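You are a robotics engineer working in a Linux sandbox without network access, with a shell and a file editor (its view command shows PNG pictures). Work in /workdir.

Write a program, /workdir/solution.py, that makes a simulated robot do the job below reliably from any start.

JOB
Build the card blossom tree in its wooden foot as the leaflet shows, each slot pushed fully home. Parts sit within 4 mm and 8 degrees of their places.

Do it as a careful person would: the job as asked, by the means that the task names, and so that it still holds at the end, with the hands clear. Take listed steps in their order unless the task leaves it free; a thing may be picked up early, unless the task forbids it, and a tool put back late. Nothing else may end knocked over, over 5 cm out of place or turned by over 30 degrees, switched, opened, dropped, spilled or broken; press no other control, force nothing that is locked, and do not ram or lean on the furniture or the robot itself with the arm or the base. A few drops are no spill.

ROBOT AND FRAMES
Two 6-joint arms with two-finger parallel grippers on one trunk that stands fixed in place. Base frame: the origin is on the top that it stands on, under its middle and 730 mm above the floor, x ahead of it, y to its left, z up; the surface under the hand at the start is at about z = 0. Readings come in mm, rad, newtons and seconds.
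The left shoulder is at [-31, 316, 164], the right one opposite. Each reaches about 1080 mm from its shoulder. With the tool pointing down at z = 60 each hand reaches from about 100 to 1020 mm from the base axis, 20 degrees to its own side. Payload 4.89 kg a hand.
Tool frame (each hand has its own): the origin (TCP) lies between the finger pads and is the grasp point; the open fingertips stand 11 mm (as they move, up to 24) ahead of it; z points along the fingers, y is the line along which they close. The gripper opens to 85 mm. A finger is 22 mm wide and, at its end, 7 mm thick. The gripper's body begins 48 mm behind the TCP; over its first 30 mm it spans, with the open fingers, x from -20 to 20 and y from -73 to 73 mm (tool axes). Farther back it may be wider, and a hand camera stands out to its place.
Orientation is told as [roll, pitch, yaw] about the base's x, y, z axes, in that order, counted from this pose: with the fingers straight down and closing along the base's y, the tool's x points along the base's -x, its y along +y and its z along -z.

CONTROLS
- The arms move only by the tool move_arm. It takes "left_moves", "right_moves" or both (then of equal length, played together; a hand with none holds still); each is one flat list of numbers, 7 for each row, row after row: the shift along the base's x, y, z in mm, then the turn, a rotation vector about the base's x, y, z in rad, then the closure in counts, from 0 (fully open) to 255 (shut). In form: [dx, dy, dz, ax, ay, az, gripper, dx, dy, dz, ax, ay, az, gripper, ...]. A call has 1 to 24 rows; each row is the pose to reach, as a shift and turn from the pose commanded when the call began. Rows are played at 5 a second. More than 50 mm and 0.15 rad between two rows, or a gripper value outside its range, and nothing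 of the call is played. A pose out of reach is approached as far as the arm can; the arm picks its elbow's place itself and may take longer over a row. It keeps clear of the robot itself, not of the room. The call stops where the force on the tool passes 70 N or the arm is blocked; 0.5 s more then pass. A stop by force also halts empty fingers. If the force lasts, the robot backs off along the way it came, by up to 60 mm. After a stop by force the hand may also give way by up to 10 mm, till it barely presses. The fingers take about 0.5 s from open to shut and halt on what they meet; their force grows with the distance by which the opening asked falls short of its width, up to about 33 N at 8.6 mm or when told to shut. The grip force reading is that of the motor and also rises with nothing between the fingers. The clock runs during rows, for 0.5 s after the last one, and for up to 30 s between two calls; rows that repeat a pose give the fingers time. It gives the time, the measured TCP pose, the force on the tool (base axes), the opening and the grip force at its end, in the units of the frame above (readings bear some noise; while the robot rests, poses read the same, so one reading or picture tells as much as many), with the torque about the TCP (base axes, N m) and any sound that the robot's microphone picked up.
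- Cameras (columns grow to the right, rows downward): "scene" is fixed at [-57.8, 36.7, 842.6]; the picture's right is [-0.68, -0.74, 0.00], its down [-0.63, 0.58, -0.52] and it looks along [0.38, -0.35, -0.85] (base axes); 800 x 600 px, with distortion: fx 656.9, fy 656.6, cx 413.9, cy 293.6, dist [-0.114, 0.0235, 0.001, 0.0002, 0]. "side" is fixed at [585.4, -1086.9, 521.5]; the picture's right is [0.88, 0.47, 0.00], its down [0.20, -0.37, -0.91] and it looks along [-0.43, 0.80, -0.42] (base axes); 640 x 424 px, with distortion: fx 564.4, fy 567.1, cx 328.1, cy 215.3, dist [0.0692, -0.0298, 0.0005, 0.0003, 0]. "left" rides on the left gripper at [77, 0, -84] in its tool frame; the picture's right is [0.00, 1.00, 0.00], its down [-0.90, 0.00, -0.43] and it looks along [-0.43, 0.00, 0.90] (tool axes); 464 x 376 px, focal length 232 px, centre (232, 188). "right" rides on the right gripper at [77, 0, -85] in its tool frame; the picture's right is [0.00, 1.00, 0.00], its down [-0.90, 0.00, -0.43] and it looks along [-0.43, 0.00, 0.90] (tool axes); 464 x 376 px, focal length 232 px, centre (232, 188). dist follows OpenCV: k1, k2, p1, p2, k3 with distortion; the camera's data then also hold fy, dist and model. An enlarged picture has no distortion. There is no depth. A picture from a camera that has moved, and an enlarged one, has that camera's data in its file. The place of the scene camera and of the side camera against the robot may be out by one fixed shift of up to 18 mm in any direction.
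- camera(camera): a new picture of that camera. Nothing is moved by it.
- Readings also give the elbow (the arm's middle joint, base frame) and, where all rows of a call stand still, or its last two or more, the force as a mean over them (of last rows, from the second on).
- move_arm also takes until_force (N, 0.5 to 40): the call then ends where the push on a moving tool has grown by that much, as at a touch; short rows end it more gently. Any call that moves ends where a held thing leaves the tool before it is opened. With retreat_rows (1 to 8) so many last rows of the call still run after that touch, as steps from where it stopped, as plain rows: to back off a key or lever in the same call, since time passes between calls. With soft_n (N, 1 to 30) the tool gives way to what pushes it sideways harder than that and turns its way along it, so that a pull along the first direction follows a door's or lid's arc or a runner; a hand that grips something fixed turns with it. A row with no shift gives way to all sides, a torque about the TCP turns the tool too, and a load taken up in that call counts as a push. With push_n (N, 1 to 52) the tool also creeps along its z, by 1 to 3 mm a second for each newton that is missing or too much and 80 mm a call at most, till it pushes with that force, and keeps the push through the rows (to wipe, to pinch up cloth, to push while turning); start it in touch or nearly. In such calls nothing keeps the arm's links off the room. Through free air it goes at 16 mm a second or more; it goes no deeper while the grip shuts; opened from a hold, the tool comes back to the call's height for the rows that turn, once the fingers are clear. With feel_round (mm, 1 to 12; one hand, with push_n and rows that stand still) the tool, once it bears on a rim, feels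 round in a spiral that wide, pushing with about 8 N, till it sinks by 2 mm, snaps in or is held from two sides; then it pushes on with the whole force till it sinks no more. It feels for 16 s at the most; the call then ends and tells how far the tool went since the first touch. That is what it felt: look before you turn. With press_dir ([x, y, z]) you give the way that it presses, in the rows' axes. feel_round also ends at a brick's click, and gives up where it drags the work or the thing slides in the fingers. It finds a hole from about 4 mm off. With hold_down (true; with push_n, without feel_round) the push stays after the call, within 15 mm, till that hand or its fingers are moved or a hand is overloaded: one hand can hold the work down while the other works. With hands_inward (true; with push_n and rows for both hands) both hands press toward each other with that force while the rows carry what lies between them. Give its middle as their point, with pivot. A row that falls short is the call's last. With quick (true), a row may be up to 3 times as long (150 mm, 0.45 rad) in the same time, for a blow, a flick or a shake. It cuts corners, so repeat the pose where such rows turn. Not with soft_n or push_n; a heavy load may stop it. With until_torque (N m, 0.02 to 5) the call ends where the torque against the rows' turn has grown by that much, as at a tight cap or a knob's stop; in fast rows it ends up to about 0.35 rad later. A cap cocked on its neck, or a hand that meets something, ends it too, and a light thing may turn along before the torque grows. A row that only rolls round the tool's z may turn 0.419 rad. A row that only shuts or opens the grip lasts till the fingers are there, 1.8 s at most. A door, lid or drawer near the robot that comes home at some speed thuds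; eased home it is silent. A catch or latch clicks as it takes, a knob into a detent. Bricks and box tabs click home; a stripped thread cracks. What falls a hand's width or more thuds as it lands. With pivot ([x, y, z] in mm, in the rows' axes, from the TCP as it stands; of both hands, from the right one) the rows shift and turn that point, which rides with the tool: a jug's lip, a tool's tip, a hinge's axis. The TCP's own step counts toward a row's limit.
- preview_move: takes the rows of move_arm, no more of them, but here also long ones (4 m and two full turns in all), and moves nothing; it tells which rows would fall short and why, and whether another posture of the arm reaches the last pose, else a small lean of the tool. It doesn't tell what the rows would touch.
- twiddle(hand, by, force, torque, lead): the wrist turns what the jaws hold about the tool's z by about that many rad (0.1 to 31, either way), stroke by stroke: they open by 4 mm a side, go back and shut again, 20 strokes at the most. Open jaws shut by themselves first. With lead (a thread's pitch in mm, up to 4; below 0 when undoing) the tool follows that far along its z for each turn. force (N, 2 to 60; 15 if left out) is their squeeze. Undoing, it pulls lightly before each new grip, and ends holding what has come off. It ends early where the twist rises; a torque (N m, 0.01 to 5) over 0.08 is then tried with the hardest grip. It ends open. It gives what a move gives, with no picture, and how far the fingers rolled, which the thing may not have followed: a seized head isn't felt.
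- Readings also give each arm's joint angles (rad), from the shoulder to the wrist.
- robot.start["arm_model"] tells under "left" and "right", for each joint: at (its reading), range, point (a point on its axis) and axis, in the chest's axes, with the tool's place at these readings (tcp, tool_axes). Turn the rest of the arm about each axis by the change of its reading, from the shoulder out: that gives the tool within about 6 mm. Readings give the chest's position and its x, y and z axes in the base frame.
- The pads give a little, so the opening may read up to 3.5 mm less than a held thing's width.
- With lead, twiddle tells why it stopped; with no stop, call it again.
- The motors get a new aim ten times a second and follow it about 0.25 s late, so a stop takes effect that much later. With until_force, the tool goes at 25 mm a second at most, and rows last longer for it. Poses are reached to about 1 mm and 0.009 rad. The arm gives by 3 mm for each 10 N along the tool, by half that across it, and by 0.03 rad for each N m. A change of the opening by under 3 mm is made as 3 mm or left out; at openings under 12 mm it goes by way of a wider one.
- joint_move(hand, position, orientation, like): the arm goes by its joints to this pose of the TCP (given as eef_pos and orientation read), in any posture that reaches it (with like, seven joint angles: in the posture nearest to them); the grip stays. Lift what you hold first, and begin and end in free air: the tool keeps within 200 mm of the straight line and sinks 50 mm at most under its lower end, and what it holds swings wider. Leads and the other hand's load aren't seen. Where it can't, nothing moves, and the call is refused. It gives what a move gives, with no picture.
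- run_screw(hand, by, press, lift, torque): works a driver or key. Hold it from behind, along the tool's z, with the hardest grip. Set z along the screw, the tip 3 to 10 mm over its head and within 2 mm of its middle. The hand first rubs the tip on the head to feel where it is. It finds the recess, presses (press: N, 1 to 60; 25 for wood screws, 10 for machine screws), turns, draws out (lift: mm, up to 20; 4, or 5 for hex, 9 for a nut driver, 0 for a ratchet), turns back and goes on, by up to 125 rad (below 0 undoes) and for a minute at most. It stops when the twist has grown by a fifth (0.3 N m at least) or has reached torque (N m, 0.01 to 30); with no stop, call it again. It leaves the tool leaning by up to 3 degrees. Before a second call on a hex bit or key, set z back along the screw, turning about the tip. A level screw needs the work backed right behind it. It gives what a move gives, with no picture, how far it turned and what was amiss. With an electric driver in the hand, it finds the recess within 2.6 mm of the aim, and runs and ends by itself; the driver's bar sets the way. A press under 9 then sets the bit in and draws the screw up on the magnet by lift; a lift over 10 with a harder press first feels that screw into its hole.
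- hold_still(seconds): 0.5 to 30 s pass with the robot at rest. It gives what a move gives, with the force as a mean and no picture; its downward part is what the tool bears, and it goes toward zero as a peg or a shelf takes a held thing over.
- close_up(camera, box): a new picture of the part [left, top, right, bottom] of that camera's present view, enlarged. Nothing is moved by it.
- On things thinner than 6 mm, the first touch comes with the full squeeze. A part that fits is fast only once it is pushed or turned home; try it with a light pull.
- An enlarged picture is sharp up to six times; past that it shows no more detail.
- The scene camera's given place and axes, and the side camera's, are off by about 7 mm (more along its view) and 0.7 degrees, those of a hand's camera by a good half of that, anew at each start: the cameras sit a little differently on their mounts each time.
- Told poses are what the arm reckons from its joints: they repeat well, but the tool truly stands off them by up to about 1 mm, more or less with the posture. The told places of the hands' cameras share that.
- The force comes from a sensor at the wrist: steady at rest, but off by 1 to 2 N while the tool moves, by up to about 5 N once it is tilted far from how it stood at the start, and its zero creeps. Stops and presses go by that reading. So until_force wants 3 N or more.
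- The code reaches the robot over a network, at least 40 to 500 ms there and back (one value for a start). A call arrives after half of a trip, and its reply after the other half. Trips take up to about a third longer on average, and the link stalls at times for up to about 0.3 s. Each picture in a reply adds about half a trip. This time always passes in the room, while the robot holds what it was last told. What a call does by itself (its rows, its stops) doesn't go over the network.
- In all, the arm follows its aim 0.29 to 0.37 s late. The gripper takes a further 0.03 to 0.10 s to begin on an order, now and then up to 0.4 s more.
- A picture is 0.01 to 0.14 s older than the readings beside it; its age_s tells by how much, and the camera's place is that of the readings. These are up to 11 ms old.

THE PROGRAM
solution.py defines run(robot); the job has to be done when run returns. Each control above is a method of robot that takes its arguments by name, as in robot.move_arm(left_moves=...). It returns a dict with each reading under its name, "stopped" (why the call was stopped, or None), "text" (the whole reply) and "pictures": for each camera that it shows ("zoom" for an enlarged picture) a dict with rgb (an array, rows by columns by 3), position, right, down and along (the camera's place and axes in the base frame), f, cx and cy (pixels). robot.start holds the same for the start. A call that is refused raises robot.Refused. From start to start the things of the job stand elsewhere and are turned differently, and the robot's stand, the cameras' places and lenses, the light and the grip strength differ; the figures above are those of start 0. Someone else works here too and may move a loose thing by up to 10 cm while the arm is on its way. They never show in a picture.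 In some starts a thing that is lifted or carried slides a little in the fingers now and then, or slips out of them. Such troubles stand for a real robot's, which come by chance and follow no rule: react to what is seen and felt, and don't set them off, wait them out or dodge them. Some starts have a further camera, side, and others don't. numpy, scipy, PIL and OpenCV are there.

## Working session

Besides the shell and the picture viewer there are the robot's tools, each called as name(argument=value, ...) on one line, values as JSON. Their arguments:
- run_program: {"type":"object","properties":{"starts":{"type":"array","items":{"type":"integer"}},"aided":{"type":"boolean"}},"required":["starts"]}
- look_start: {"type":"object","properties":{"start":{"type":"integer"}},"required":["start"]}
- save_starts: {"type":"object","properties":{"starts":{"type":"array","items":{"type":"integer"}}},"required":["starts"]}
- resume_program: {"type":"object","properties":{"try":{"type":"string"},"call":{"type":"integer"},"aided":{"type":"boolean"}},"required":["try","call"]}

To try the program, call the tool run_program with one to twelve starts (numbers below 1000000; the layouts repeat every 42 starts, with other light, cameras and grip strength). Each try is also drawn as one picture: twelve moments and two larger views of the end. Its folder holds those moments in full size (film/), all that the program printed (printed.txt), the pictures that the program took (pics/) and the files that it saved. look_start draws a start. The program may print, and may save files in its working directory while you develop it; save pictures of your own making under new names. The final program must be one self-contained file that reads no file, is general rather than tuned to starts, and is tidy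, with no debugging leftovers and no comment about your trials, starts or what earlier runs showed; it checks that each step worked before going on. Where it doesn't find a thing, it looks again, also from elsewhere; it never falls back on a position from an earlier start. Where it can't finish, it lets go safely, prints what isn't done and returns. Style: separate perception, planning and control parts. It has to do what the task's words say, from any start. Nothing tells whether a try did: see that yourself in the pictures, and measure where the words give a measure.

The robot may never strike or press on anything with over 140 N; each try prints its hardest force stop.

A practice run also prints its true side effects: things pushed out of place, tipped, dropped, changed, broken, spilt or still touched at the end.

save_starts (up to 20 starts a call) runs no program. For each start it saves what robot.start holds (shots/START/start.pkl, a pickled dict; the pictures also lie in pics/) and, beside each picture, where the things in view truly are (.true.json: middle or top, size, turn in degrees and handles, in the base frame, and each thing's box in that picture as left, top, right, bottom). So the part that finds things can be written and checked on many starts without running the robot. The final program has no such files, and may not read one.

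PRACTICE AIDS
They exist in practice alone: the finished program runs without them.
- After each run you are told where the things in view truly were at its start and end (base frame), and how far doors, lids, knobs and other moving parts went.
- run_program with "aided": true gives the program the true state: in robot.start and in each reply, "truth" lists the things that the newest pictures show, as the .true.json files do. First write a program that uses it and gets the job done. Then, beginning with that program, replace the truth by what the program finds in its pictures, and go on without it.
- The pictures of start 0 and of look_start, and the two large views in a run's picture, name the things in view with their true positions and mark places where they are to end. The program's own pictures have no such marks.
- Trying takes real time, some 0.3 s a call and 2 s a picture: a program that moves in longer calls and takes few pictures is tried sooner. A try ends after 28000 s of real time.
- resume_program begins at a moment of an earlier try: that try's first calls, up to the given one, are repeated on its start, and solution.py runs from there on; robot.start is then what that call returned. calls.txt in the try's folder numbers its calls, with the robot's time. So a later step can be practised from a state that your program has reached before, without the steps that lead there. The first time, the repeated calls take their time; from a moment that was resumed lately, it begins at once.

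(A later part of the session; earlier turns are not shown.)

```bash
cd /workdir && cat dev/src/80_job.py
```

```text
# ======================================================================================
# Control: the job
# ======================================================================================

MOST_SETBACKS = 25
MOST_MISSES = 4
LIGHT_PUSH, FIRM_PUSH = 3.5, 10.0
ENGAGED, NEARLY_HOME = 7.0, 2.5


class Changed(Trouble):
    """Things are no longer as the plan has them."""


class Vanished(Trouble):
    """A thing is nowhere near its place."""


class Stuck(Exception):
    """The job cannot be finished."""


def push_for(thing):
    """How hard a part may be pushed into its slot; a firm push on a branch would rock the tree."""
    return LIGHT_PUSH if thing.kind == "disc" else FIRM_PUSH


def between_fingers(hold):
    """A part's pose in the tool frame, once the fingers have pressed it flat between them."""
    normal = np.sign(hold[1, 1]) * np.array([0.0, 1.0, 0.0])
    result = pose(turn=np.cross(hold[:3, 1], normal)) @ hold
    result[:3, 3] = hold[:3, 3] * (1, 0, 1)
    return result


class Job:
    """Carries out the plan step by step, and plans anew whenever a step turns out otherwise."""

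    def __init__(self, robot):
        self.arms = Arms(robot)
        self.sight = Sight(robot)
        self.table = Scene(unpacked_kit(), {hand: ArmState(self.arms.joints(hand)) for hand in HANDS}, known=False)
        self.planned = self.table
        self.origins = {}
        self.faults = []
        self.misses = collections.Counter()

    @property
    def scene(self):
        """The table as last seen, with the arms as they stand now."""
        scene = self.table
        for hand in HANDS:
            opening = max(self.arms.width(hand), CARD_THICKNESS)
            scene = scene.with_arm(hand, joints=self.arms.joints(hand), opening=opening)
        return scene

    # Getting about

    def go(self, hand, joints):
        route = find_route(self.scene, hand, joints)
        if route is None:
            raise Trouble(f"no free path for the {hand} arm")
        for leg in route_legs(self.scene, hand, route):
            self.arms.follow(hand, leg)

    def go_to(self, hand, tool):
        joints, reached = inverse_kinematics(hand, tool)
        if not reached[0]:
            raise Trouble(f"a pose is out of the {hand} arm's reach")
        self.go(hand, joints[0])

    def resting(self, hand):
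        return joint_distance(self.arms.joints(hand), np.r_[REST[:5], self.arms.joints(hand)[5]]) < 60

    def rest(self, hand):
        if not self.resting(hand):
            self.go(hand, np.r_[REST[:5], np.clip(self.arms.joints(hand)[5], -1.5, 1.5)])

    def visit(self, hand, tools):
        """Brings a hand to a stop at each of these poses to which there is a free path."""
        for tool in tools:
            if find_route(self.scene, hand, inverse_kinematics(hand, tool)[0][0]) is not None:
                self.go_to(hand, tool)
                self.arms.pause()
                yield tool

    # Looking

    def survey(self):
        """Finds all things from high above, from further places if one does not show. Returns the pictures."""
        self.rest("right")
        wide, close, missing = [], [], ["rack5", "rack4", "stand", "foot", "leaflet"]
        for views in SURVEY_ROUNDS:
            for _ in self.visit("left", roomy_poses(self.scene, "left", [viewing_tool(*view) for view in views])):
                wide.append(self.sight.picture(self.scene, "left"))
                close.append(self.sight.picture(self.scene, "left", UPPER_MIDDLE))
            for root in list(missing):
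                found = self.sight.find_anywhere(self.scene, root, wide) if wide else None
                if found:
                    self.table = found
                    missing.remove(root)
            if not missing:
                self.table = replace(self.table, known=True)
                return wide + close
        raise Vanished(f"not found: {', '.join(missing)}")

    def calibrate(self, hand, pictures):
        self.rest(OTHER[hand])
        things = self.table.things
        middle = 0.65 * things["foot"].pose[:3, 3] + 0.35 * things["rack5"].pose[:3, 3] + 30 * UP
        views = views_around(self.scene, hand, middle, ((240, 300, 380, 450), (380, 450, 300)), 0.3)
        pictures = pictures + [self.sight.picture(self.scene, hand) for _ in self.visit(hand, views)]
        if len(pictures) < 2:
            raise Stuck(f"no room to calibrate the {hand} camera")
        self.table = self.sight.calibrate(self.scene, hand, pictures)

    def check_plan(self):
        for root in ROOTS:
            distance, angle = gap(self.table.things[root].pose, self.planned.things[root].pose)
            if distance > 5 or angle > 0.05:
                raise Changed(f"the {root} has moved")

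    def look(self, hand, name):
        """Finds a thing, and all that stands with it, exactly."""
        root = self.table.root(name)
        self.arms.pause()
        fit = self.sight.look(self.scene, hand, root)
        if fit.score(self.table.group(root)) < SURE_SCORE:
            self.table = self.sight.glance(self.scene, hand)
            fit = self.sight.look(self.scene, hand, root)
        if fit.score(self.table.group(root)) < LEAST_SCORE:
            raise Vanished(f"the {root} is not where it was")
        self.table = replace(self.table, things=fit.things)
        return fit

    def measure_hold(self, hand, root):
        """Finds with the other hand's camera how a part sits in the fingers."""
        viewer, part = OTHER[hand], self.table.arms[hand].part
        for _ in self.visit(viewer, views_of_load(self.scene, viewer, root)[:6]):
            found = self.sight.held_pose(self.scene, viewer, part, root)
            if found is not None:
                self.table = self.table.with_arm(hand, hold=inverse(self.arms.tool(hand)) @ found)
                return

    def inspect(self):
        """Looks at the tree from its sides, and notes the parts that do not show in their seats."""
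        self.rest("right")
        group = self.table.group("foot")
        views = views_around(self.scene, "left", self.table.things["foot"].pose[:3, 3] + 120 * UP, [(300, 400, 520)], 0.8)
        pictures = [self.sight.picture_of(self.scene, "left", group) for _ in self.visit("left", views[:4])]
        if not pictures:
            raise Stuck("no room to inspect the tree")
        self.faults = self.sight.badly_seated(self.scene, pictures)

    # Steps

    def approach(self, hand, name, aim, rise, point):
        """Lines a hand up over a pose near a thing; aim gives that pose from the table as last seen."""
        self.rest(OTHER[hand])
        self.go_to(hand, lookout(self.scene, hand, shifted(aim(), rise * UP)))
        self.arms.pause()
        self.table = self.sight.glance(self.scene, hand)
        self.check_plan()
        if self.arms.go_to_height(hand, aim()[2, 3] + rise, 12.0, 8.0):
            raise Bumped(f"the {hand} hand met something")
        self.look(hand, name)
        self.check_plan()
        self.arms.align(hand, shifted(aim(), rise * UP), point)

    def take_hold(self, step):
        """Shuts the fingers on a seated part."""
        def aim():
            return self.table.things[step.part].pose @ step.grasp.tool

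        self.arms.open(step.hand, WORK_OPENING)
        self.approach(step.hand, step.part, aim, step.rise, (0, 0, FINGERTIP))
        met_something = self.arms.go_to_height(step.hand, aim()[2, 3], 4.0, 5.0)
        if met_something or not self.arms.grip(step.hand):
            self.let_go(step.hand, aim()[2, 3] + step.rise)
            self.misses[step.part] += 1
            if self.misses[step.part] >= MOST_MISSES:
                self.table = self.table.without(step.part)
            raise Trouble(f"the fingers missed {step.part}")

    def let_go(self, hand, height):
        self.arms.open(hand, WORK_OPENING)
        self.arms.go_to_height(hand, height, 9.0)

    def pick(self, step):
        self.take_hold(step)
        self.origins[step.part] = self.table.things[step.part]
        hold = inverse(self.arms.tool(step.hand)) @ self.table.things[step.part].pose
        self.table = self.table.taken(step.hand, step.part, between_fingers(hold))
        self.arms.shift(step.hand, step.rise * UP, 7.0)

    def place(self, step):
        hand, hold, thing = step.hand, self.table.arms[step.hand].hold, self.table.things[step.part]

        def aim():
            return mating_pose(self.table, step) @ inverse(hold)

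        self.approach(hand, step.on, aim, step.rise, apply(hold, (0, 0, thing.shape.outline[:, 1].min())))
        home, highest = aim()[2, 3], lookout(self.scene, hand, self.arms.tool(hand))[2, 3]
        self.arms.push_down(hand, home, push_for(thing))
        short_by = self.arms.height(hand) - home
        if short_by > ENGAGED:
            self.arms.go_to_height(hand, min(home + step.rise + min(short_by, 30), highest), 7.0)
            self.misses[step.part] += 1
            self.look(hand, step.on)
            self.measure_hold(hand, self.table.root(step.on))
            raise Changed(f"{step.part} did not go into its slot")
        self.table = self.table.seated(step.part, step.on, step.seat)
        self.let_go(hand, home + step.rise)
        if self.look(hand, step.part).support[step.part] < LEAST_SCORE or short_by > NEARLY_HOME:
            self.inspect()
            if self.faults:
                raise Changed(f"{self.faults[0]} does not sit well")

    def press(self, step):
        self.misses[step.part] += 1
        self.take_hold(step)
        height = self.arms.height(step.hand)
        self.arms.shift(step.hand, -ENGAGED * UP, 1.45, push_for(self.table.things[step.part]))
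        self.let_go(step.hand, height + step.rise)
        self.inspect()

    def drag(self, step):
        hand, root = step.hand, self.table.root(step.part)
        self.take_hold(step)
        self.arms.shift(hand, 2 * UP, 2.0)
        change = step.goal @ inverse(self.table.things[root].pose)
        before = self.arms.tool(hand)
        try:
            self.arms.slide(hand, change @ before, 3.0, FIRM_PUSH)
        finally:
            moved = self.arms.tool(hand) @ inverse(before) @ self.table.things[root].pose
            self.table = self.table.moved(root, level_pose(*moved[:2, 3], yaw_of(moved)))
        self.let_go(hand, before[2, 3] + step.rise)
        self.look(hand, root)

    def perform(self, step):
        {Pick: self.pick, Place: self.place, Drag: self.drag, Press: self.press}[type(step)](step)
        self.planned = after(self.planned, [step])

    # The whole

    def get_ready(self):
        """Finds the things and calibrates the cameras, as far as that is still to be done."""
        pictures = [] if self.table.known else self.survey()
        for hand in HANDS:
            if hand not in self.sight.calibrated:
                self.calibrate(hand, pictures if hand == "left" else [])

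    def next_steps(self):
        """The steps to take now; none once the tree is finished and inspected."""
        self.planned = self.scene
        tight = replace(self.planned, least_room=TIGHT_ROOM)
        for name in self.faults:
            steps = plan_press(tight, name) if name in tight.things and self.misses[name] < MOST_MISSES - 1 else []
            if steps:
                return steps
        hopeless = [part for part in held_parts(tight) if self.misses[part] >= MOST_MISSES]
        for scene in () if hopeless else (self.planned, tight):
            steps = plan_job(scene)
            if steps is not None:
                return steps
        for part in hopeless or held_parts(tight):
            self.misses[part] = 0
            steps = plan_put_back(tight, tight.things[part].on, self.origins[part])
            if steps:
                return steps
        raise Stuck("there is no way to go on")

    def recover(self, trouble):
        """Brings the hands clear and the picture of the table up to date."""
        for hand in HANDS:
            part = self.table.arms[hand].part
            if part is None:
                self.arms.open(hand, WORK_OPENING)
            elif not self.arms.holding[hand]:
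                self.table = self.table.seated(part, self.origins[part].on, self.origins[part].seat)
            if not isinstance(trouble, Changed) and not self.resting(hand):
                self.arms.go_to_height(hand, lookout(self.scene, hand, self.arms.tool(hand))[2, 3], 10.0)
                if self.arms.holding[hand] and isinstance(trouble, Bumped):
                    self.measure_hold(hand, "foot")
        if isinstance(trouble, (Vanished, Bumped)) and self.table.known:
            self.survey()

    def build(self):
        """Works until the tree is finished and has been inspected."""
        for hand in HANDS:
            self.arms.shift(hand, 150 * UP, 30.0)
            self.arms.open(hand, WORK_OPENING)
        trouble, inspected = None, False
        for _ in range(MOST_SETBACKS):
            try:
                if trouble:
                    self.recover(trouble)
                trouble = None
                self.get_ready()
                steps = self.next_steps()
                if inspected and not steps:
                    return
                for step in steps:
                    self.perform(step)
                inspected = not steps
                if inspected:
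                    self.inspect()
            except Trouble as setback:
                print(f"Setback: {setback}.")
                trouble = setback
        raise Stuck("there were too many setbacks")

    def set_down(self, hand):
        """Gets rid of the part in a hand: back where it came from, or else on a free spot of the table."""
        part = self.table.arms[hand].part
        self.planned = self.scene
        with contextlib.suppress(Trouble):
            for step in plan_put_back(self.planned, hand, self.origins[part]):
                self.perform(step)
        for tool in self.visit(hand, free_spots(self.scene, hand) if self.arms.holding[hand] else []):
            self.arms.shift(hand, -60 * UP, 3.0, FIRM_PUSH)
            self.table = self.table.with_arm(hand, part=None, hold=None).without(part)
            self.let_go(hand, tool[2, 3] + 60)
            break

    def wind_up(self):
        """Leaves the hands empty and clear of the table."""
        for hand in HANDS:
            with contextlib.suppress(Trouble, Stuck):
                if self.arms.holding[hand] and self.table.arms[hand].part:
                    self.set_down(hand)
                self.arms.open(hand, WORK_OPENING)
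                self.rest(hand)

    def shortcomings(self):
        things = self.table.things
        return ([f"the {card} card is not in the foot" for card in CARDS if card not in things or things[card].on != "foot"]
                + [f"a tip of the {tip.card} card lacks its {tip.colour} disc" for tip in open_tips(self.table)]
                + [f"{name} does not show in its seat" for name in self.faults])


def run(robot):
    job = Job(robot)
    try:
        job.build()
    except (Stuck, Trouble) as reason:
        print(f"Stopping: {reason}.")
    job.wind_up()
    shortcomings = job.shortcomings()
    print("Not done: " + "; ".join(shortcomings) + "." if shortcomings else "The tree is built.")
```

```bash
cd /workdir && cat dev/src/10_geometry.py dev/src/20_kit.py dev/src/30_robot.py
```

```text
"""Builds the card blossom tree with two arms.

The parts are found with the hand cameras, every motion is checked against a model of
the robot and the table, and every step is verified before the next one begins.
Lengths are in mm and angles in rad; poses are 4 x 4 matrices in the base frame.
"""
import collections
import contextlib
import functools
import itertools
from dataclasses import astuple, dataclass, replace

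import cv2
import numpy as np
from scipy.sparse.csgraph import dijkstra
from scipy.spatial.transform import Rotation

HANDS = ("left", "right")
OTHER = {"left": "right", "right": "left"}
UP = np.array([0.0, 0.0, 1.0])


class Trouble(Exception):
    """A step did not work out as planned."""


# ======================================================================================
# Geometry
# ======================================================================================

def pose(position=(0, 0, 0), turn=(0, 0, 0)):
    """Pose from a position and a rotation vector."""
    result = np.eye(4)
    result[:3, :3] = Rotation.from_rotvec(turn).as_matrix()
    result[:3, 3] = position
    return result


def level_pose(x, y, yaw, z=0.0):
    return pose((x, y, z), (0, 0, yaw))


def inverse(frame):
    result = np.eye(4)
    result[:3, :3] = frame[:3, :3].T
    result[:3, 3] = -frame[:3, :3].T @ frame[:3, 3]
    return result


def apply(frame, points):
    return np.asarray(points, float) @ frame[:3, :3].T + frame[:3, 3]


def shifted(frame, shifts):
    """A pose moved along the base's axes; several shifts give several poses."""
    result = np.tile(frame, np.shape(shifts)[:-1] + (1, 1))
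    result[..., :3, 3] += shifts
    return result


def yaw_of(frame):
    return np.arctan2(frame[1, 0], frame[0, 0])


def turn_between(a, b):
    """Rotation vector about the base's axes that takes pose a to pose b."""
    return Rotation.from_matrix(b[:3, :3] @ a[:3, :3].T).as_rotvec()


def gap(a, b):
    """Distance and angle between two poses."""
    return np.linalg.norm(a[:3, 3] - b[:3, 3]), np.linalg.norm(turn_between(a, b))


def blend(a, b, share):
    result = pose(a[:3, 3] + share * (b[:3, 3] - a[:3, 3]), share * turn_between(a, b))
    result[:3, :3] = result[:3, :3] @ a[:3, :3]
    return result


def wrap(angle, period=2 * np.pi):
    return (angle + period / 2) % period - period / 2


def unit(vectors):
    return vectors / np.maximum(np.linalg.norm(vectors, axis=-1, keepdims=True), 1e-9)


def sample_outline(corners, step, trim=0.0):
    """Points along a counter-clockwise polygon, and their outward normals."""
    points, normals = [], []
    for a, b in zip(corners, np.roll(corners, -1, axis=0)):
        length = np.linalg.norm(b - a)
        if length < 2 * trim + 0.5:
            continue
        along = (b - a) / length
        count = max(1, round((length - 2 * trim) / step))
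        for offset in trim + (np.arange(count) + 0.5) / count * (length - 2 * trim):
            points.append(a + offset * along)
            normals.append((along[1], -along[0]))
    return np.array(points), np.array(normals)


# ======================================================================================
# The kit
# ======================================================================================

CARDS = ("short", "tall")
RACKS = {"rack5": 5, "rack4": 4}
CARD_THICKNESS = 3.0
SLOT_WIDTH = 3.5
DISC_RADIUS = 25.0
DISC_SLOT_DEPTH = 13.0
TIP_SLOT_DEPTH = 12.0
FOOT_SLOT_FLOOR = 12.0
STAND_SLOT_FLOOR = 10.0
CROSSING_HEIGHT = 65.3
STAND_OFFSETS = (-35.3, 35.3)
RACK_PITCH = 38.0
RACK_DISC_HEIGHT = 35.0


@dataclass(frozen=True)
class Edges:
    """Points on the edges of a shape: their direction, and the normals of the two faces that meet there.

    A crease shows whenever one of its faces does; other edges show only against the background.
    """
    points: np.ndarray
    tangents: np.ndarray
    faces: np.ndarray
    creases: np.ndarray

    @classmethod
    def joined(cls, parts):
        return cls(*(np.concatenate(column) for column in zip(*(astuple(part) for part in parts))))

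    @classmethod
    def line(cls, a, b, faces, step, crease=True):
        a, b = np.array(a, float), np.array(b, float)
        count = max(1, round(np.linalg.norm(b - a) / step))
        return cls(a + np.outer((np.arange(count) + 0.5) / count, b - a), np.tile(unit(b - a), (count, 1)),
                   np.tile(np.array(faces, float), (count, 1, 1)), np.full(count, crease))


class Prism:
    """A counter-clockwise outline in the x-z plane of its frame, extruded along y."""

    BORDER = 80

    def __init__(self, outline, thickness=CARD_THICKNESS, step=4.0, marks=()):
        self.outline = np.array(outline, float)
        low, high = self.outline.min(0), self.outline.max(0)
        self.centre = np.insert(low + high, 1, 0) / 2
        self.half = np.insert(high - low, 1, thickness) / 2
        self.radius = np.hypot(np.linalg.norm(self.outline - self.centre[::2], axis=1).max(), thickness / 2)
        self.footprint = np.array([(1, -1, 0), (1, 1, 0), (-1, 1, 0), (-1, -1, 0)]) * self.half
        self.origin = np.floor(low) - self.BORDER
        size = np.ceil(high - low).astype(int) + 2 * self.BORDER
        inside = np.zeros(size[::-1], np.uint8)
        cv2.fillPoly(inside, [np.round((self.outline - self.origin) * 16).astype(np.int32)], 1, shift=4)
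        self.field = (cv2.distanceTransform(1 - inside, cv2.DIST_L2, 5)
                      - np.maximum(cv2.distanceTransform(inside, cv2.DIST_L2, 5) - 1, 0))
        self.edges = Edges.joined([*self.edge_lines(step), *marks])

    def edge_lines(self, step):
        corners, side = np.insert(self.outline, 1, 0, axis=1), np.array([0, self.half[1], 0])
        following = np.roll(corners, -1, axis=0)
        rims = np.cross(unit(side), unit(following - corners))
        for a, b, rim, last_rim in zip(corners, following, rims, np.roll(rims, 1, axis=0)):
            yield Edges.line(a - side, a + side, (last_rim, rim), step, crease=self.half[1] > CARD_THICKNESS)
            for face in (side, -side):
                yield Edges.line(a + face, b + face, (unit(face), rim), step)

    def outline_distance(self, flat_points):
        """Signed distance from the outline, below zero inside."""
        cells = np.round(flat_points - self.origin).astype(int)
        inner = np.clip(cells, 0, np.array(self.field.shape[::-1]) - 1)
        return self.field[inner[..., 1], inner[..., 0]] + np.abs(cells - inner).max(-1)

    def distance(self, points):
        flat = self.outline_distance(points[..., ::2])
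        across = np.abs(points[..., 1]) - self.half[1]
        return np.hypot(np.maximum(flat, 0), np.maximum(across, 0)) + np.minimum(np.maximum(flat, across), 0)

    def hides(self, eye, points, margin):
        """Which points the shape, grown by a margin, hides from an eye."""
        rays = eye - points
        rays = np.where(np.abs(rays) < 1e-6, 1e-6, rays)
        walls = (self.centre + np.outer((-1, 1), self.half + margin)[:, None] - points) / rays
        enter, leave = np.maximum(walls.min(0).max(1), 0), np.minimum(walls.max(0).min(1), 1)
        hidden = enter < leave
        shares = np.linspace(enter[hidden], leave[hidden], 16)[..., None]
        hidden[hidden] = self.outline_distance((points[hidden] + shares * rays[hidden])[..., ::2]).min(0) < margin
        return hidden

    def face(self):
        """Points of the middle plane that lie well within the outline."""
        flat = np.stack(np.meshgrid(*map(np.arange, self.outline.min(0), self.outline.max(0), (6, 6))), axis=-1)
        return np.insert(flat[self.outline_distance(flat) < -4], 1, 0, axis=1)

    def spheres(self):
        """Small spheres (x, y, z, radius) along the outline, for a card or disc that is carried."""
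        flat, _ = sample_outline(self.outline, 14.0, trim=2.0)
        return np.c_[flat[:, 0], np.zeros(len(flat)), flat[:, 1], np.full(len(flat), 2.0)]


def block(length, width, height, slots):
    """A wooden block that stands on the origin, with slots in its top, each given by its two ends."""
    marks = []
    for a, b in np.array(slots, float):
        a, b = np.r_[a, height], np.r_[b, height]
        across = SLOT_WIDTH / 2 * np.cross(UP, unit(b - a))
        marks += [Edges.line(a + side, b + side, (UP, UP), 4.0) for side in (across, -across)]
    outline = [(-length / 2, 0), (length / 2, 0), (length / 2, height), (-length / 2, height)]
    return Prism(outline, width, 6.0, marks)


def rack_offsets(rack):
    return (np.arange(RACKS[rack]) - (RACKS[rack] - 1) / 2) * RACK_PITCH


def mirrored(half):
    return half + [(-x, z) for x, z in reversed(half)]


def tip_notch(x, top):
    """A chamfered slot in a top edge, passed from right to left."""
    floor = top - TIP_SLOT_DEPTH
    return [(x + 3.5, top), (x + 1.7, top - 4), (x + 1.7, floor),
            (x - 1.7, floor), (x - 1.7, top - 4), (x - 3.5, top)]


def disc_outline():
    mouth = np.arcsin(3.5 / DISC_RADIUS)
    rim = [(DISC_RADIUS * np.sin(a), -DISC_RADIUS * np.cos(a)) for a in np.linspace(mouth, np.pi - 0.06, 24)]
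    return mirrored([(1.7, DISC_SLOT_DEPTH - DISC_RADIUS), (1.7, 4 - DISC_RADIUS)] + rim)


BRANCHES = ([(33.5, 0), (35, 3), (35, 22), (22, 40), (19, 58), (58, 71.5), (100, 88.5), (118, 105), (118, 125)]
            + tip_notch(105, 125)
            + [(92, 125), (89, 111), (55, 94), (20, 84.5), (20, 97.5), (50, 118.5), (68, 141), (68, 165)]
            + tip_notch(55, 165) + [(42, 165), (40, 143.5), (16, 124.5)])
SHAPES = {
    "short": Prism(mirrored(BRANCHES + [(15, 130), (3.5, 130), (1.7, 126), (1.7, CROSSING_HEIGHT)])),
    "tall": Prism(mirrored([(1.7, CROSSING_HEIGHT), (1.7, 4), (3.5, 0)] + BRANCHES + [(13, 150), (13, 205)]
                           + tip_notch(0, 205)[:3])),
    "disc": Prism(disc_outline()),
    "foot": block(120, 120, 32, [(4 * end, 35 * end) for end in np.array([(1, 0), (0, 1), (-1, 0), (0, -1)])]),
    "stand": block(90, 106, 30, [((-35, y), (35, y)) for y in STAND_OFFSETS]),
    "rack5": block(65, 188, 24, [((-22, y), (22, y)) for y in rack_offsets("rack5")]),
    "rack4": block(65, 150, 24, [((-22, y), (22, y)) for y in rack_offsets("rack4")]),
    "leaflet": Prism([(-97, 0), (97, 0), (56, 265)], thickness=420, step=15.0),
}


@dataclass(frozen=True)
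class Tip:
    """A slotted branch tip: its card, its place on that card and the colour that it takes."""
    card: str
    x: float
    top: float
    colour: str

    def seat(self):
        """Pose of the seated disc in the card's frame."""
        height = self.top - TIP_SLOT_DEPTH + DISC_RADIUS - DISC_SLOT_DEPTH
        return level_pose(self.x, 0, np.pi / 2, height)


TIPS = ([Tip(card, x, 125, "pink") for card in CARDS for x in (105, -105)]
        + [Tip(card, x, 165, "white") for card in CARDS for x in (55, -55)]
        + [Tip("tall", 0, 205, "yellow")])


def rack_seat(rack, index):
    """Pose of a disc in the frame of its rack."""
    return pose((0, rack_offsets(rack)[index], RACK_DISC_HEIGHT))


def stand_seat(index):
    return pose((0, STAND_OFFSETS[index], STAND_SLOT_FLOOR))


def foot_seat(quarter):
    """Pose of a card in the foot's frame, for each of the four ways to put it in."""
    return level_pose(0, 0, quarter * np.pi / 2, FOOT_SLOT_FLOOR)


# ======================================================================================
# Model of the robot
# ======================================================================================

ARM_BASE = np.array([60.0, -420.0, 0.0])
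SHOULDER_HEIGHT, UPPER_ARM, FOREARM = 164.0, 425.0, 392.0
WRIST_SIDEWAYS, WRIST_FORWARD, TOOL_LENGTH = 134.0, 100.0, 242.0
JOINT_LOW = np.array([-2.9, -1.55, 0.22, -1.05, 0.35, -2.88])
JOINT_HIGH = np.array([2.9, 1.85, 2.78, 4.65, 2.79, 2.88])
LEAST_WRIST_REACH = 75.0
FINGERTIP = 24.0
TOOL_DOWN = np.diag([-1.0, 1.0, -1.0, 1.0])
CAMERA_MOUNT = np.array([[0, -0.902, -0.4317, 77], [1, 0, 0, 0], [0, -0.4317, 0.902, -84.5], [0, 0, 0, 1]])
CAMERA_FOCAL, CAMERA_SIZE = 232.0, np.array([464, 376])
REST = np.array([2.1, -0.3, 0.9, 0.6, np.pi / 2, 0.0])
MIRROR = {"right": np.array([1.0, 1.0, 1.0]), "left": np.array([1.0, -1.0, 1.0])}


def arm_points(joints):
    """Joint centres and axes of the right arm; the left arm is its mirror image."""
    q = np.atleast_2d(joints).T[:, :, None]
    zero = np.zeros_like(q[0])
    ahead = np.concatenate([np.cos(q[0]), np.sin(q[0]), zero], axis=1)
    side = np.concatenate([-np.sin(q[0]), np.cos(q[0]), zero], axis=1)

    def leaning(angle):
        return np.sin(angle) * ahead + np.cos(angle) * UP

    pitch = q[1] + q[2] - q[3]
    shoulder = ARM_BASE + SHOULDER_HEIGHT * UP + 0 * ahead
    elbow = shoulder + UPPER_ARM * leaning(q[1])
    wrist = elbow + FOREARM * leaning(q[1] + q[2])
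    forward = leaning(pitch + np.pi / 2)
    tool_z = np.cos(q[4]) * side - np.sin(q[4]) * leaning(pitch)
    tool_x = -np.cos(q[5]) * forward - np.sin(q[5]) * np.cross(tool_z, forward)
    return shoulder, elbow, wrist, side, forward, tool_x, tool_z


def forward_kinematics(hand, joints):
    """Tool poses (n, 4, 4) for joint angles (n, 6)."""
    _, _, wrist, side, forward, tool_x, tool_z = arm_points(joints)
    tool = np.tile(np.eye(4), (len(wrist), 1, 1))
    tool[:, :3, 0] = tool_x * MIRROR[hand]
    tool[:, :3, 2] = tool_z * MIRROR[hand]
    tool[:, :3, 1] = np.cross(tool[:, :3, 2], tool[:, :3, 0])
    tool[:, :3, 3] = (wrist + WRIST_SIDEWAYS * side + WRIST_FORWARD * forward + TOOL_LENGTH * tool_z) * MIRROR[hand]
    return tool


def inverse_kinematics(hand, tools):
    """Joint angles (n, 6) in the posture that the arms start in, and which poses are in reach."""
    tools = np.reshape(tools, (-1, 4, 4))
    tool_x, tool_z, tcp = (tools[:, :3, column] * MIRROR[hand] for column in (0, 2, 3))
    centre = tcp - TOOL_LENGTH * tool_z - ARM_BASE - SHOULDER_HEIGHT * UP
    distance = np.maximum(np.hypot(centre[:, 0], centre[:, 1]), WRIST_SIDEWAYS)
    heading = wrap(np.arctan2(centre[:, 1], centre[:, 0]) - np.arcsin(WRIST_SIDEWAYS / distance))
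    ahead = np.c_[np.cos(heading), np.sin(heading), 0 * heading]
    side = np.cross(UP, ahead)
    forward = unit(np.cross(tool_z, side))
    pitch = np.arctan2(-forward[:, 2], (forward * ahead).sum(1))
    wrist = centre - WRIST_FORWARD * forward
    reach, height = (wrist * ahead).sum(1), wrist[:, 2]
    bend = np.arccos(np.clip((reach ** 2 + height ** 2 - UPPER_ARM ** 2 - FOREARM ** 2)
                             / (2 * UPPER_ARM * FOREARM), -1, 1))
    lean = np.arctan2(reach, height) - np.arctan2(FOREARM * np.sin(bend), UPPER_ARM + FOREARM * np.cos(bend))
    joints = np.c_[heading, lean, bend, wrap(lean + bend - pitch - 1.8) + 1.8,
                   np.arccos(np.clip((tool_z * side).sum(1), -1, 1)),
                   np.arctan2(-(tool_x * np.cross(tool_z, forward)).sum(1), -(tool_x * forward).sum(1))]
    return joints, well_posed(joints)


def well_posed(joints):
    """Which joint angles lie within their ranges and clear of singular postures."""
    lean, bend, wrist = joints[:, 1], joints[:, 2], joints[:, 3]
    reach = (UPPER_ARM * np.sin(lean) + FOREARM * np.sin(lean + bend)
             + WRIST_FORWARD * np.cos(lean + bend - wrist))
    return ((joints >= JOINT_LOW) & (joints <= JOINT_HIGH)).all(1) & (reach >= LEAST_WRIST_REACH)


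def sphere_chain(start, end, radius, count):
    """Spheres (..., count, 4) that cover a capsule."""
    start, end = np.asarray(start, float), np.asarray(end, float)
    centres = start[..., None, :] + np.linspace(0, 1, count)[:, None] * (end - start)[..., None, :]
    return np.concatenate([centres, np.full(centres.shape[:-1] + (1,), float(radius))], axis=-1)


def link_spheres(hand, joints):
    """Spheres (n, m, 4) around an arm's visible shell, from the shoulder to the flange."""
    shoulder, elbow, wrist, side, forward, _, tool_z = arm_points(joints)
    knee = wrist + WRIST_SIDEWAYS * side
    neck = knee + WRIST_FORWARD * forward
    spheres = np.concatenate([
        sphere_chain(shoulder + 20 * side, shoulder + 158 * side, 62, 4),
        sphere_chain(shoulder + 138 * side, elbow + 138 * side, 54, 12),
        sphere_chain(elbow + 27 * side, elbow + 147 * side, 60, 4),
        sphere_chain(elbow + 7 * side, wrist + 7 * side, 44, 12),
        sphere_chain(wrist - 6 * side, knee, 43, 5),
        sphere_chain(knee - 20 * forward, neck, 43, 4),
        sphere_chain(neck - 20 * tool_z, neck + 85 * tool_z, 43, 4)], axis=1)
    spheres[..., :3] *= MIRROR[hand]
    return spheres


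UPPER_LINKS, MAIN_LINKS, LOWER_LINKS, NECK_LINKS = slice(0, 16), slice(0, 35), slice(16, None), slice(37, None)


def padded(links):
    """Link spheres grown to where they meet things, which is well outside the shell of the long links."""
    return links + np.outer(np.repeat((18, 0, 31, 0, 26, 2), (1, 3, 12, 4, 12, 13)), (0, 0, 0, 1))


def hand_spheres(opening):
    """Spheres (x, y, z, radius) around the gripper and its camera, in the tool frame."""
    share, half = opening / 85, opening / 2
    back = -13 * share ** 2
    finger = [(x, half + 6, z + back, 6.5) for x in (-5, 5) for z in (18, 8, -2, -12)]
    finger += [(0, half + 11, 6 + back, 6), (0, half + 12, -24 + back, 13),
               (0, 18, -66, 19), (0, 30, -92, 22), (-40, 9, -94, 21), (-40, 9, -114, 21)]
    finger += list(sphere_chain((0, half + 25, -26 + back), (0, 54.5 + 8 * share, -70 - 12 * share), 13, 5))
    body = [(0, 0, -105, 38), (0, 0, -130, 40), (82, 0, -101, 23), (52, 0, -116, 14)]
    return np.array(finger + [(x, -y, z, r) for x, y, z, r in finger] + body, float)


def pedestal_spheres(hand):
    spheres = np.concatenate([sphere_chain(ARM_BASE, ARM_BASE + 20 * UP, 76, 2),
                              sphere_chain(ARM_BASE + 60 * UP, ARM_BASE + 90 * UP, 66, 2),
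                              sphere_chain(ARM_BASE + 128 * UP, ARM_BASE + 168 * UP, 77, 3)])
    return spheres * np.r_[MIRROR[hand], 1]


MAST_SPHERES = np.concatenate([sphere_chain((0, 0, 10), (0, 0, 40), 58, 2),
                               sphere_chain((-75, 0, 105), (0, 0, 90), 42, 3),
                               sphere_chain((15, -15, 103), (67, -15, 103), 17, 4),
                               sphere_chain((15, 15, 103), (67, 15, 103), 17, 4),
                               sphere_chain((-15, 0, 130), (-170, 0, 900), 30, 24),
                               sphere_chain((-170, 0, 880), (-160, 0, 940), 125, 2)])
# The robot keeps its arms out of the first of these spaces, and its grippers out of both.
TRUNK_SPHERES = np.concatenate([sphere_chain((-30, 0, 200), (-50, 0, 305), 57, 3),
                                sphere_chain((-55, 0, 330), (-69, 0, 398), 46, 3)])
RESERVED_SPHERES = np.concatenate(
    [sphere_chain(ARM_BASE * MIRROR[hand] + low * UP, ARM_BASE * MIRROR[hand] + high * UP, radius, 3)
     for hand in HANDS for low, high, radius in ((0, 85, 102), (150, 183, 81))] + [TRUNK_SPHERES, MAST_SPHERES])
```

```bash
cd /workdir && cat dev/src/40_scene.py dev/src/60_paths.py
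```

```text
# ======================================================================================
# What the program knows about the table, and how much room that leaves
# ======================================================================================

WALL_X = 700.0
CLUTTER_HEIGHT = 146.0
UNSEEN_HEIGHT = 270.0
FAR = 60.0
OWN_ARM_MARGIN, OWN_PEDESTAL_MARGIN = 29.0, 16.0
ROOTS = ("foot", "stand", "rack5", "rack4", "leaflet")


@dataclass(frozen=True)
class Thing:
    """A thing on the table, in a hand, or on another thing.

    seat is its due pose in the frame of what it rests on; on the table, that is where it was found.
    """
    kind: str
    pose: np.ndarray
    on: str = None
    colour: str = None
    seat: np.ndarray = None

    @property
    def shape(self):
        return SHAPES[self.kind]


@dataclass(frozen=True)
class ArmState:
    """Joints and opening of an arm; what it holds, and that part's pose in the tool frame.

    barred lists joint angles at which the arm was stopped; plans keep away from them.
    """
    joints: np.ndarray
    opening: float = 85.0
    part: str = None
    hold: np.ndarray = None
    barred: tuple = ()


def moved_things(things, name, new_pose):
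    """The things with one of them at a new pose; all that rests on it goes along."""
    change = new_pose @ inverse(things[name].pose)
    things = {**things, name: replace(things[name], pose=new_pose)}
    for other in [other for other, thing in things.items() if thing.on == name]:
        things = moved_things(things, other, change @ things[other].pose)
    return things


def sphere_gaps(a, b):
    """For each sphere of a (n, m, 4), the gap to the nearest sphere of b ((n,) k, 4)."""
    centres = np.swapaxes(b[..., :3], -1, -2)
    squares = (a[..., :3] ** 2).sum(-1)[..., None] + (centres ** 2).sum(-2)[..., None, :] - 2 * a[..., :3] @ centres
    return (np.sqrt(np.maximum(squares, 0)) - b[..., None, :, 3]).min(-1) - a[..., 3]


def placed_spheres(tools, spheres):
    centres = spheres[:, :3] @ np.swapaxes(tools[:, :3, :3], 1, 2) + tools[:, None, :3, 3]
    return np.concatenate([centres, np.broadcast_to(spheres[:, 3:], centres.shape[:2] + (1,))], axis=-1)


@dataclass(frozen=True, eq=False)
class Scene:
    """Things by name, the state of both arms, and whether all things on the table have been found.

    least_room is the gap that plans leave to an arm's links, its gripper and its load.
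    Changes give a new scene, so plans can look ahead.
    """
    things: dict
    arms: dict
    known: bool = True
    least_room: tuple = (8.0, 2.0, 2.0)

    def with_thing(self, name, thing):
        return replace(self, things={**self.things, name: thing})

    def with_arm(self, hand, **changes):
        return replace(self, arms={**self.arms, hand: replace(self.arms[hand], **changes)})

    def barring(self, hand, joints):
        return self.with_arm(hand, barred=self.arms[hand].barred + (joints,))

    def moved(self, name, new_pose):
        return replace(self, things=moved_things(self.things, name, new_pose))

    def found_at(self, name, place):
        """The scene with a thing at a new place on the table, which is its home from now on."""
        scene = self.moved(name, place)
        return scene.with_thing(name, replace(scene.things[name], seat=place))

    def without(self, name):
        return replace(self, things={key: thing for key, thing in self.things.items() if key != name})

    def taken(self, hand, name, hold):
        scene = self.with_thing(name, replace(self.things[name], on=hand))
        return scene.with_arm(hand, part=name, hold=hold, opening=CARD_THICKNESS)

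    def seated(self, name, on, seat):
        """The scene with a part let go in a seat, which is a pose in the frame of what it rests on."""
        thing = self.things[name]
        scene = self.with_thing(name, replace(thing, pose=self.things[on].pose @ seat, on=on, seat=seat))
        return scene.with_arm(thing.on, part=None, hold=None) if thing.on in HANDS else scene

    def root(self, name):
        """The thing on the table that carries this one."""
        on = self.things[name].on
        return self.root(on) if on in self.things else name

    def group(self, name):
        """A thing on the table and all that it carries."""
        return [other for other in self.things if self.root(other) == name]

    def tool(self, hand):
        return forward_kinematics(hand, self.arms[hand].joints)[0]

    def pose_of(self, name):
        thing = self.things[name]
        return self.tool(thing.on) @ self.arms[thing.on].hold if thing.on in HANDS else thing.pose

    def posed_things(self):
        """The things, with those in a hand at the poses that the hands give them."""
        return {name: replace(thing, pose=self.pose_of(name)) for name, thing in self.things.items()}

    def arm_spheres(self, hand, shell_only=False):
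        """Spheres around an arm and its gripper as they stand, and around its pedestal."""
        arm = self.arms[hand]
        links = link_spheres(hand, arm.joints)[0]
        return np.concatenate([links if shell_only else padded(links), pedestal_spheres(hand),
                               placed_spheres(self.tool(hand)[None], hand_spheres(arm.opening))[0]])

    def room_gaps(self, spheres):
        """Gaps to the table, the wall, and the space beside the racks where other things stand."""
        x, y, z, radius = np.moveaxis(spheres, -1, 0)
        gaps = np.minimum(z, WALL_X - x)
        if not self.known:
            near_base = np.hypot(x - ARM_BASE[0], np.abs(y) + ARM_BASE[1]) < 270
            gaps = np.minimum(gaps, z - np.where(near_base, 0, UNSEEN_HEIGHT))
        racks = [apply(self.things[rack].pose, SHAPES[rack].footprint)[:, 1].max() for rack in RACKS if rack in self.things]
        if racks:
            beside = np.maximum(max(racks) + 15 - y, 300 - x)
            gaps = np.minimum(gaps, np.maximum(beside, z - CLUTTER_HEIGHT))
        behind = np.maximum(np.maximum(470 + 0.6 * z - x, z - 270), -y)
        return np.minimum(gaps, behind) - radius

    def thing_gaps(self, spheres, skip=()):
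        gaps = np.full(spheres.shape[:-1], FAR)
        for name, thing in self.things.items():
            if name in skip:
                continue
            frame, shape = self.pose_of(name), thing.shape
            offsets = spheres[..., :3] - apply(frame, shape.centre)
            near = (offsets ** 2).sum(-1) < (shape.radius + spheres[..., 3] + FAR) ** 2
            if near.any():
                local = offsets[near] @ frame[:3, :3] + shape.centre
                gaps[near] = np.minimum(gaps[near], shape.distance(local) - spheres[near][:, 3])
        return gaps

    def clearances(self, hand, joints, touching=(), alone=False):
        """Smallest gaps of an arm's links, its gripper and its load, for each row of joints.

        The load may touch the things named in touching. With alone, the other arm is
        taken to be out of the way.
        """
        arm, other = self.arms[hand], self.arms[OTHER[hand]]
        joints = np.atleast_2d(joints)
        tools = forward_kinematics(hand, joints)
        shell = link_spheres(hand, joints)
        links = padded(shell)
        gripper = placed_spheres(tools, hand_spheres(arm.opening))
        skip = {arm.part, other.part} if alone else {arm.part}
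        other_arm = pedestal_spheres(OTHER[hand]) if alone else self.arm_spheres(OTHER[hand])

        def outside(spheres, ignored):
            return self.thing_gaps(spheres, ignored), self.room_gaps(spheres), sphere_gaps(spheres, other_arm)

        def least(*gaps):
            return np.min([column.min(1) for column in gaps], axis=0)

        link_gaps = least(*outside(links, skip), sphere_gaps(shell, MAST_SPHERES),
                          sphere_gaps(shell[:, LOWER_LINKS], TRUNK_SPHERES) + 6,
                          sphere_gaps(shell[:, NECK_LINKS], links[:, UPPER_LINKS]) + 8,
                          sphere_gaps(shell[:, NECK_LINKS], pedestal_spheres(hand)) + 8)
        gripper_gaps = least(*outside(gripper, skip), sphere_gaps(gripper, RESERVED_SPHERES),
                             sphere_gaps(gripper, shell[:, MAIN_LINKS]) - OWN_ARM_MARGIN,
                             sphere_gaps(gripper, pedestal_spheres(hand)) - OWN_PEDESTAL_MARGIN)
        if not arm.part:
            return link_gaps, gripper_gaps, np.full(len(joints), FAR)
        load = placed_spheres(tools @ arm.hold, self.things[arm.part].shape.spheres())
        return link_gaps, gripper_gaps, least(*outside(load, skip | set(touching)), sphere_gaps(load, links[:, :39]),
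                                              sphere_gaps(load, np.r_[MAST_SPHERES, pedestal_spheres(hand)]))


# ======================================================================================
# Planning: paths through free air
# ======================================================================================

TRAVEL_ROOM = 22.0
BARRED_REACH = 70.0
ROWS_PER_CALL = 23
JOINT_LEVERS = np.array([600.0, 700.0, 600.0, 400.0, 300.0, 150.0])


def joint_distance(a, b):
    """Roughly how far the hand travels between two sets of joint angles."""
    return np.linalg.norm((a - b) * JOINT_LEVERS, axis=-1)


def joint_line(a, b, step):
    return np.linspace(a, b, int(joint_distance(a, b) / step) + 2)


def unbarred(arm, joints):
    return (joint_distance(joints[:, None], np.reshape(arm.barred, (-1, 6))) > BARRED_REACH).all(1)


def held_parts(scene):
    return [arm.part for arm in scene.arms.values() if arm.part]


def shoulder_gaps(scene, hand, headings):
    """Gaps between the things on the table and the shoulder of an upright arm that swings round."""
    joints = np.c_[headings, np.tile(REST[1:], (len(headings), 1))]
    return scene.thing_gaps(padded(link_spheres(hand, joints))[:, UPPER_LINKS], held_parts(scene)).min(1)


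def find_route(scene, hand, goal):
    """Joint angles of the corners of a free path to the goal, or None."""
    start = scene.arms[hand].joints
    ends = np.array([start, goal])
    end_tools = forward_kinematics(hand, ends)
    end_gaps = np.array(scene.clearances(hand, ends)) - 1
    if end_gaps[:, 1].min() < 0:
        return None
    end_gaps[0] = np.minimum(end_gaps[0], shoulder_gaps(scene, hand, np.linspace(*ends[:, 0], 60)).min() - 1)
    least_heading = JOINT_LOW[0] if scene.known else ends[:, 0].min() - 0.01

    def free(joints):
        """The room asked for grows from what there is at both ends to TRAVEL_ROOM."""
        tcp = forward_kinematics(hand, joints)[:, None, :3, 3]
        growth = np.array([0, 0.06, 0.06])[:, None, None] * np.linalg.norm(tcp - end_tools[:, :3, 3], axis=-1)
        wanted = np.minimum((end_gaps[:, None, :] + growth).min(-1), TRAVEL_ROOM)
        roomy = (np.array(scene.clearances(hand, joints)) >= wanted).all(0)
        allowed = well_posed(joints) & unbarred(scene.arms[hand], joints)
        leaving = joint_distance(joints, start) < np.where(well_posed(joints), BARRED_REACH, 30)
        return roomy & (allowed | leaving) & (joints[:, 0] >= least_heading)

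    raised = [shifted(tool, np.outer((50, 120, 220, 350), UP)) for tool in end_tools]
    raised, reached = inverse_kinematics(hand, np.concatenate(raised))
    drawn_in = [np.r_[end[0], REST[1:5], end[5]] for end in ends]
    helpers = np.concatenate([raised[reached], drawn_in])
    random = np.random.default_rng(0)
    nodes, verdicts = ends, {}
    for spread in (0.15, 0.3, 0.5, 0.7):
        nodes = np.concatenate([nodes, helpers[free(helpers)]])
        route = shortest_route(nodes, verdicts, lambda a, b: free(joint_line(a, b, 14.0)).all())
        if route is not None:
            return route
        helpers = nodes[random.integers(len(nodes), size=30)] + random.normal(0, spread, (30, 6))
    return None


def shortest_route(nodes, verdicts, passable):
    """Shortest way from node 0 to node 1. Only edges of promising routes are checked."""
    lengths = joint_distance(nodes[:, None], nodes) + 100
    for _ in range(150):
        for (a, b), verdict in verdicts.items():
            if not verdict:
                lengths[a, b] = lengths[b, a] = np.inf
        distances, previous = dijkstra(lengths, indices=1, return_predecessors=True)
        if np.isinf(distances[0]):
            return None
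        route = [0]
        while route[-1] != 1:
            route.append(previous[route[-1]])
        for edge in zip(route, route[1:]):
            if edge not in verdicts:
                verdicts[edge] = passable(nodes[edge[0]], nodes[edge[1]])
            if not verdicts[edge]:
                break
        else:
            return nodes[route]
    return None


def route_legs(scene, hand, route):
    """A route as legs of tool poses at even times: slower where it is tight, and eased at both ends."""
    for a, b in zip(route, route[1:]):
        joints = joint_line(a, b, 10.0)
        tools = forward_kinematics(hand, joints)
        stride = np.clip(1.6 * np.min(scene.clearances(hand, joints)[1:], axis=0), 18, 46)[1:]
        shifts, turns = np.array([gap(*pair) for pair in zip(tools, tools[1:])]).T
        swings = np.abs(joints[1] - joints[0]).max()
        times = np.r_[0, np.cumsum(np.maximum(np.maximum(shifts / stride, turns / 0.125), swings / 0.15))]
        legs = int(times[-1] / (ROWS_PER_CALL - 3)) + 1
        count = int(times[-1] / legs) + 3
        speeds = np.minimum(1, 0.36 * np.minimum(np.arange(count) + 1, count - np.arange(count)))
        for leg in range(legs):
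            moments = (leg + np.cumsum(speeds) / speeds.sum()) * times[-1] / legs
            shares = np.interp(moments, times, np.linspace(0, 1, len(times)))
            yield forward_kinematics(hand, a + np.outer(shares, b - a))


@functools.lru_cache(maxsize=None)
def lowest_heading(scene, hand):
    """How far an arm can swing outward from rest before its shoulder meets something."""
    headings = np.linspace(REST[0], JOINT_LOW[0], 120)
    blocked = shoulder_gaps(scene, hand, headings) < scene.least_room[0]
    return headings[np.argmax(blocked)] if blocked.any() else JOINT_LOW[0]


def postures(scene, hand, tools):
    """Joint angles for these tool poses, and which of them the arm can get to."""
    joints, reached = inverse_kinematics(hand, tools)
    return joints, reached & (joints[:, 0] > lowest_heading(scene, hand)) & unbarred(scene.arms[hand], joints)


def roomy_poses(scene, hand, tools):
    """Those of these tool poses at which a hand can stand with room around it."""
    joints, good = postures(scene, hand, tools)
    if good.any():
        links, *others = scene.clearances(hand, joints[good])
        good[good] = (links > scene.least_room[0] + 2) & (np.min(others, axis=0) > TRAVEL_ROOM)
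    return np.reshape(tools, (-1, 4, 4))[good]


# ======================================================================================
# Planning: where to look from
# ======================================================================================

CLEAR_OF_FINGERS = 0.3
SURVEY_ROUNDS = [
    [((290, 60, 0), 520, -0.3, 0.1), ((320, -150, 0), 560, -0.5, 0.25), ((280, -480, 0), 630, -1.8, 0.58),
     ((260, -150, 0), 580, -2.7, 0.2)],
    [((250, 120, 0), 500, 1.6, 0.3), ((480, -220, 0), 560, -0.6, 0.45), ((250, -520, 0), 640, -1.5, 0.62),
     ((150, -150, 0), 520, 3.0, 0.4)]]


def viewing_tool(target, distance, azimuth, slope):
    """Tool pose whose camera sees the target, clear of the fingers, along an azimuth and a slope from straight down."""
    camera = level_pose(target[0], target[1], azimuth, target[2]) @ pose(turn=(0, -slope, 0))
    camera = camera @ np.array([[0, 1, 0, 0], [1, 0, 0, 0], [0, 0, -1, distance], [0, 0, 0, 1]])
    return camera @ pose(turn=(-CLEAR_OF_FINGERS, 0, 0)) @ inverse(CAMERA_MOUNT)


def views_around(scene, hand, target, distances, slope):
    """Tool poses that see the target from up to six sides, at the first of the distances that leaves room."""
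    views = []
    for side, azimuth in enumerate(np.radians(np.arange(-150, 151, 60))):
        choices = [viewing_tool(target, distance, azimuth + aside, slope)
                   for aside in (0, 0.35, -0.35) for distance in distances[side % len(distances)]]
        views += list(roomy_poses(scene, hand, choices)[:1])
    return sorted(views, key=lambda tool: inverse_kinematics(hand, tool)[0][0, 5])


def in_view(tools, points):
    """Whether points lie well within the picture of the hand's camera; one of the two may be many."""
    cameras = tools @ CAMERA_MOUNT
    local = ((points - cameras[..., :3, 3])[:, None, :] @ cameras[..., :3, :3])[:, 0]
    return (np.abs(local[:, :2]) * CAMERA_FOCAL < 0.42 * CAMERA_SIZE * local[:, 2:]).all(1)


def views_of_load(scene, viewer, root):
    """Tool poses that see the face of the part in the other hand and a thing beneath it, the best first."""
    part = scene.arms[OTHER[viewer]].part
    frame, shape, base = scene.pose_of(part), scene.things[part].shape, scene.things[root]
    centre, outline = apply(frame, shape.centre), apply(frame, shape.spheres()[:, :3])
    corners = apply(base.pose, base.shape.footprint + (2 * base.shape.half[2] + 2) * UP)
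    robot = np.concatenate([scene.arm_spheres(OTHER[viewer], shell_only=True), pedestal_spheres(viewer), MAST_SPHERES])

    def share_seen(tool, points):
        eye = (tool @ CAMERA_MOUNT)[:3, 3]
        hidden = ~in_view(tool, points) | spheres_hide(robot, eye, points)
        for thing in (thing for thing in scene.things.values() if thing.on not in HANDS):
            hidden |= thing.shape.hides(apply(inverse(thing.pose), eye), apply(inverse(thing.pose), points), 1.0)
        return 1 - hidden.mean()

    def merit(tool):
        way = (tool @ CAMERA_MOUNT)[:3, 3] - centre
        seen = share_seen(tool, outline) * (0.6 + 0.4 * share_seen(tool, corners))
        return abs(unit(way) @ frame[:3, 1]) * seen - np.linalg.norm(way) / 5000

    choices = [viewing_tool(0.6 * centre + 0.4 * base.pose[:3, 3], *view) for view in
               itertools.product((300, 400, 520), np.arange(18) * np.pi / 9, (0.6, 0.8, 1.0))]
    rated = sorted(((merit(tool), tool) for tool in roomy_poses(scene, viewer, choices)), key=lambda pair: -pair[0])
    return [tool for value, tool in rated if value > 0.15]
```

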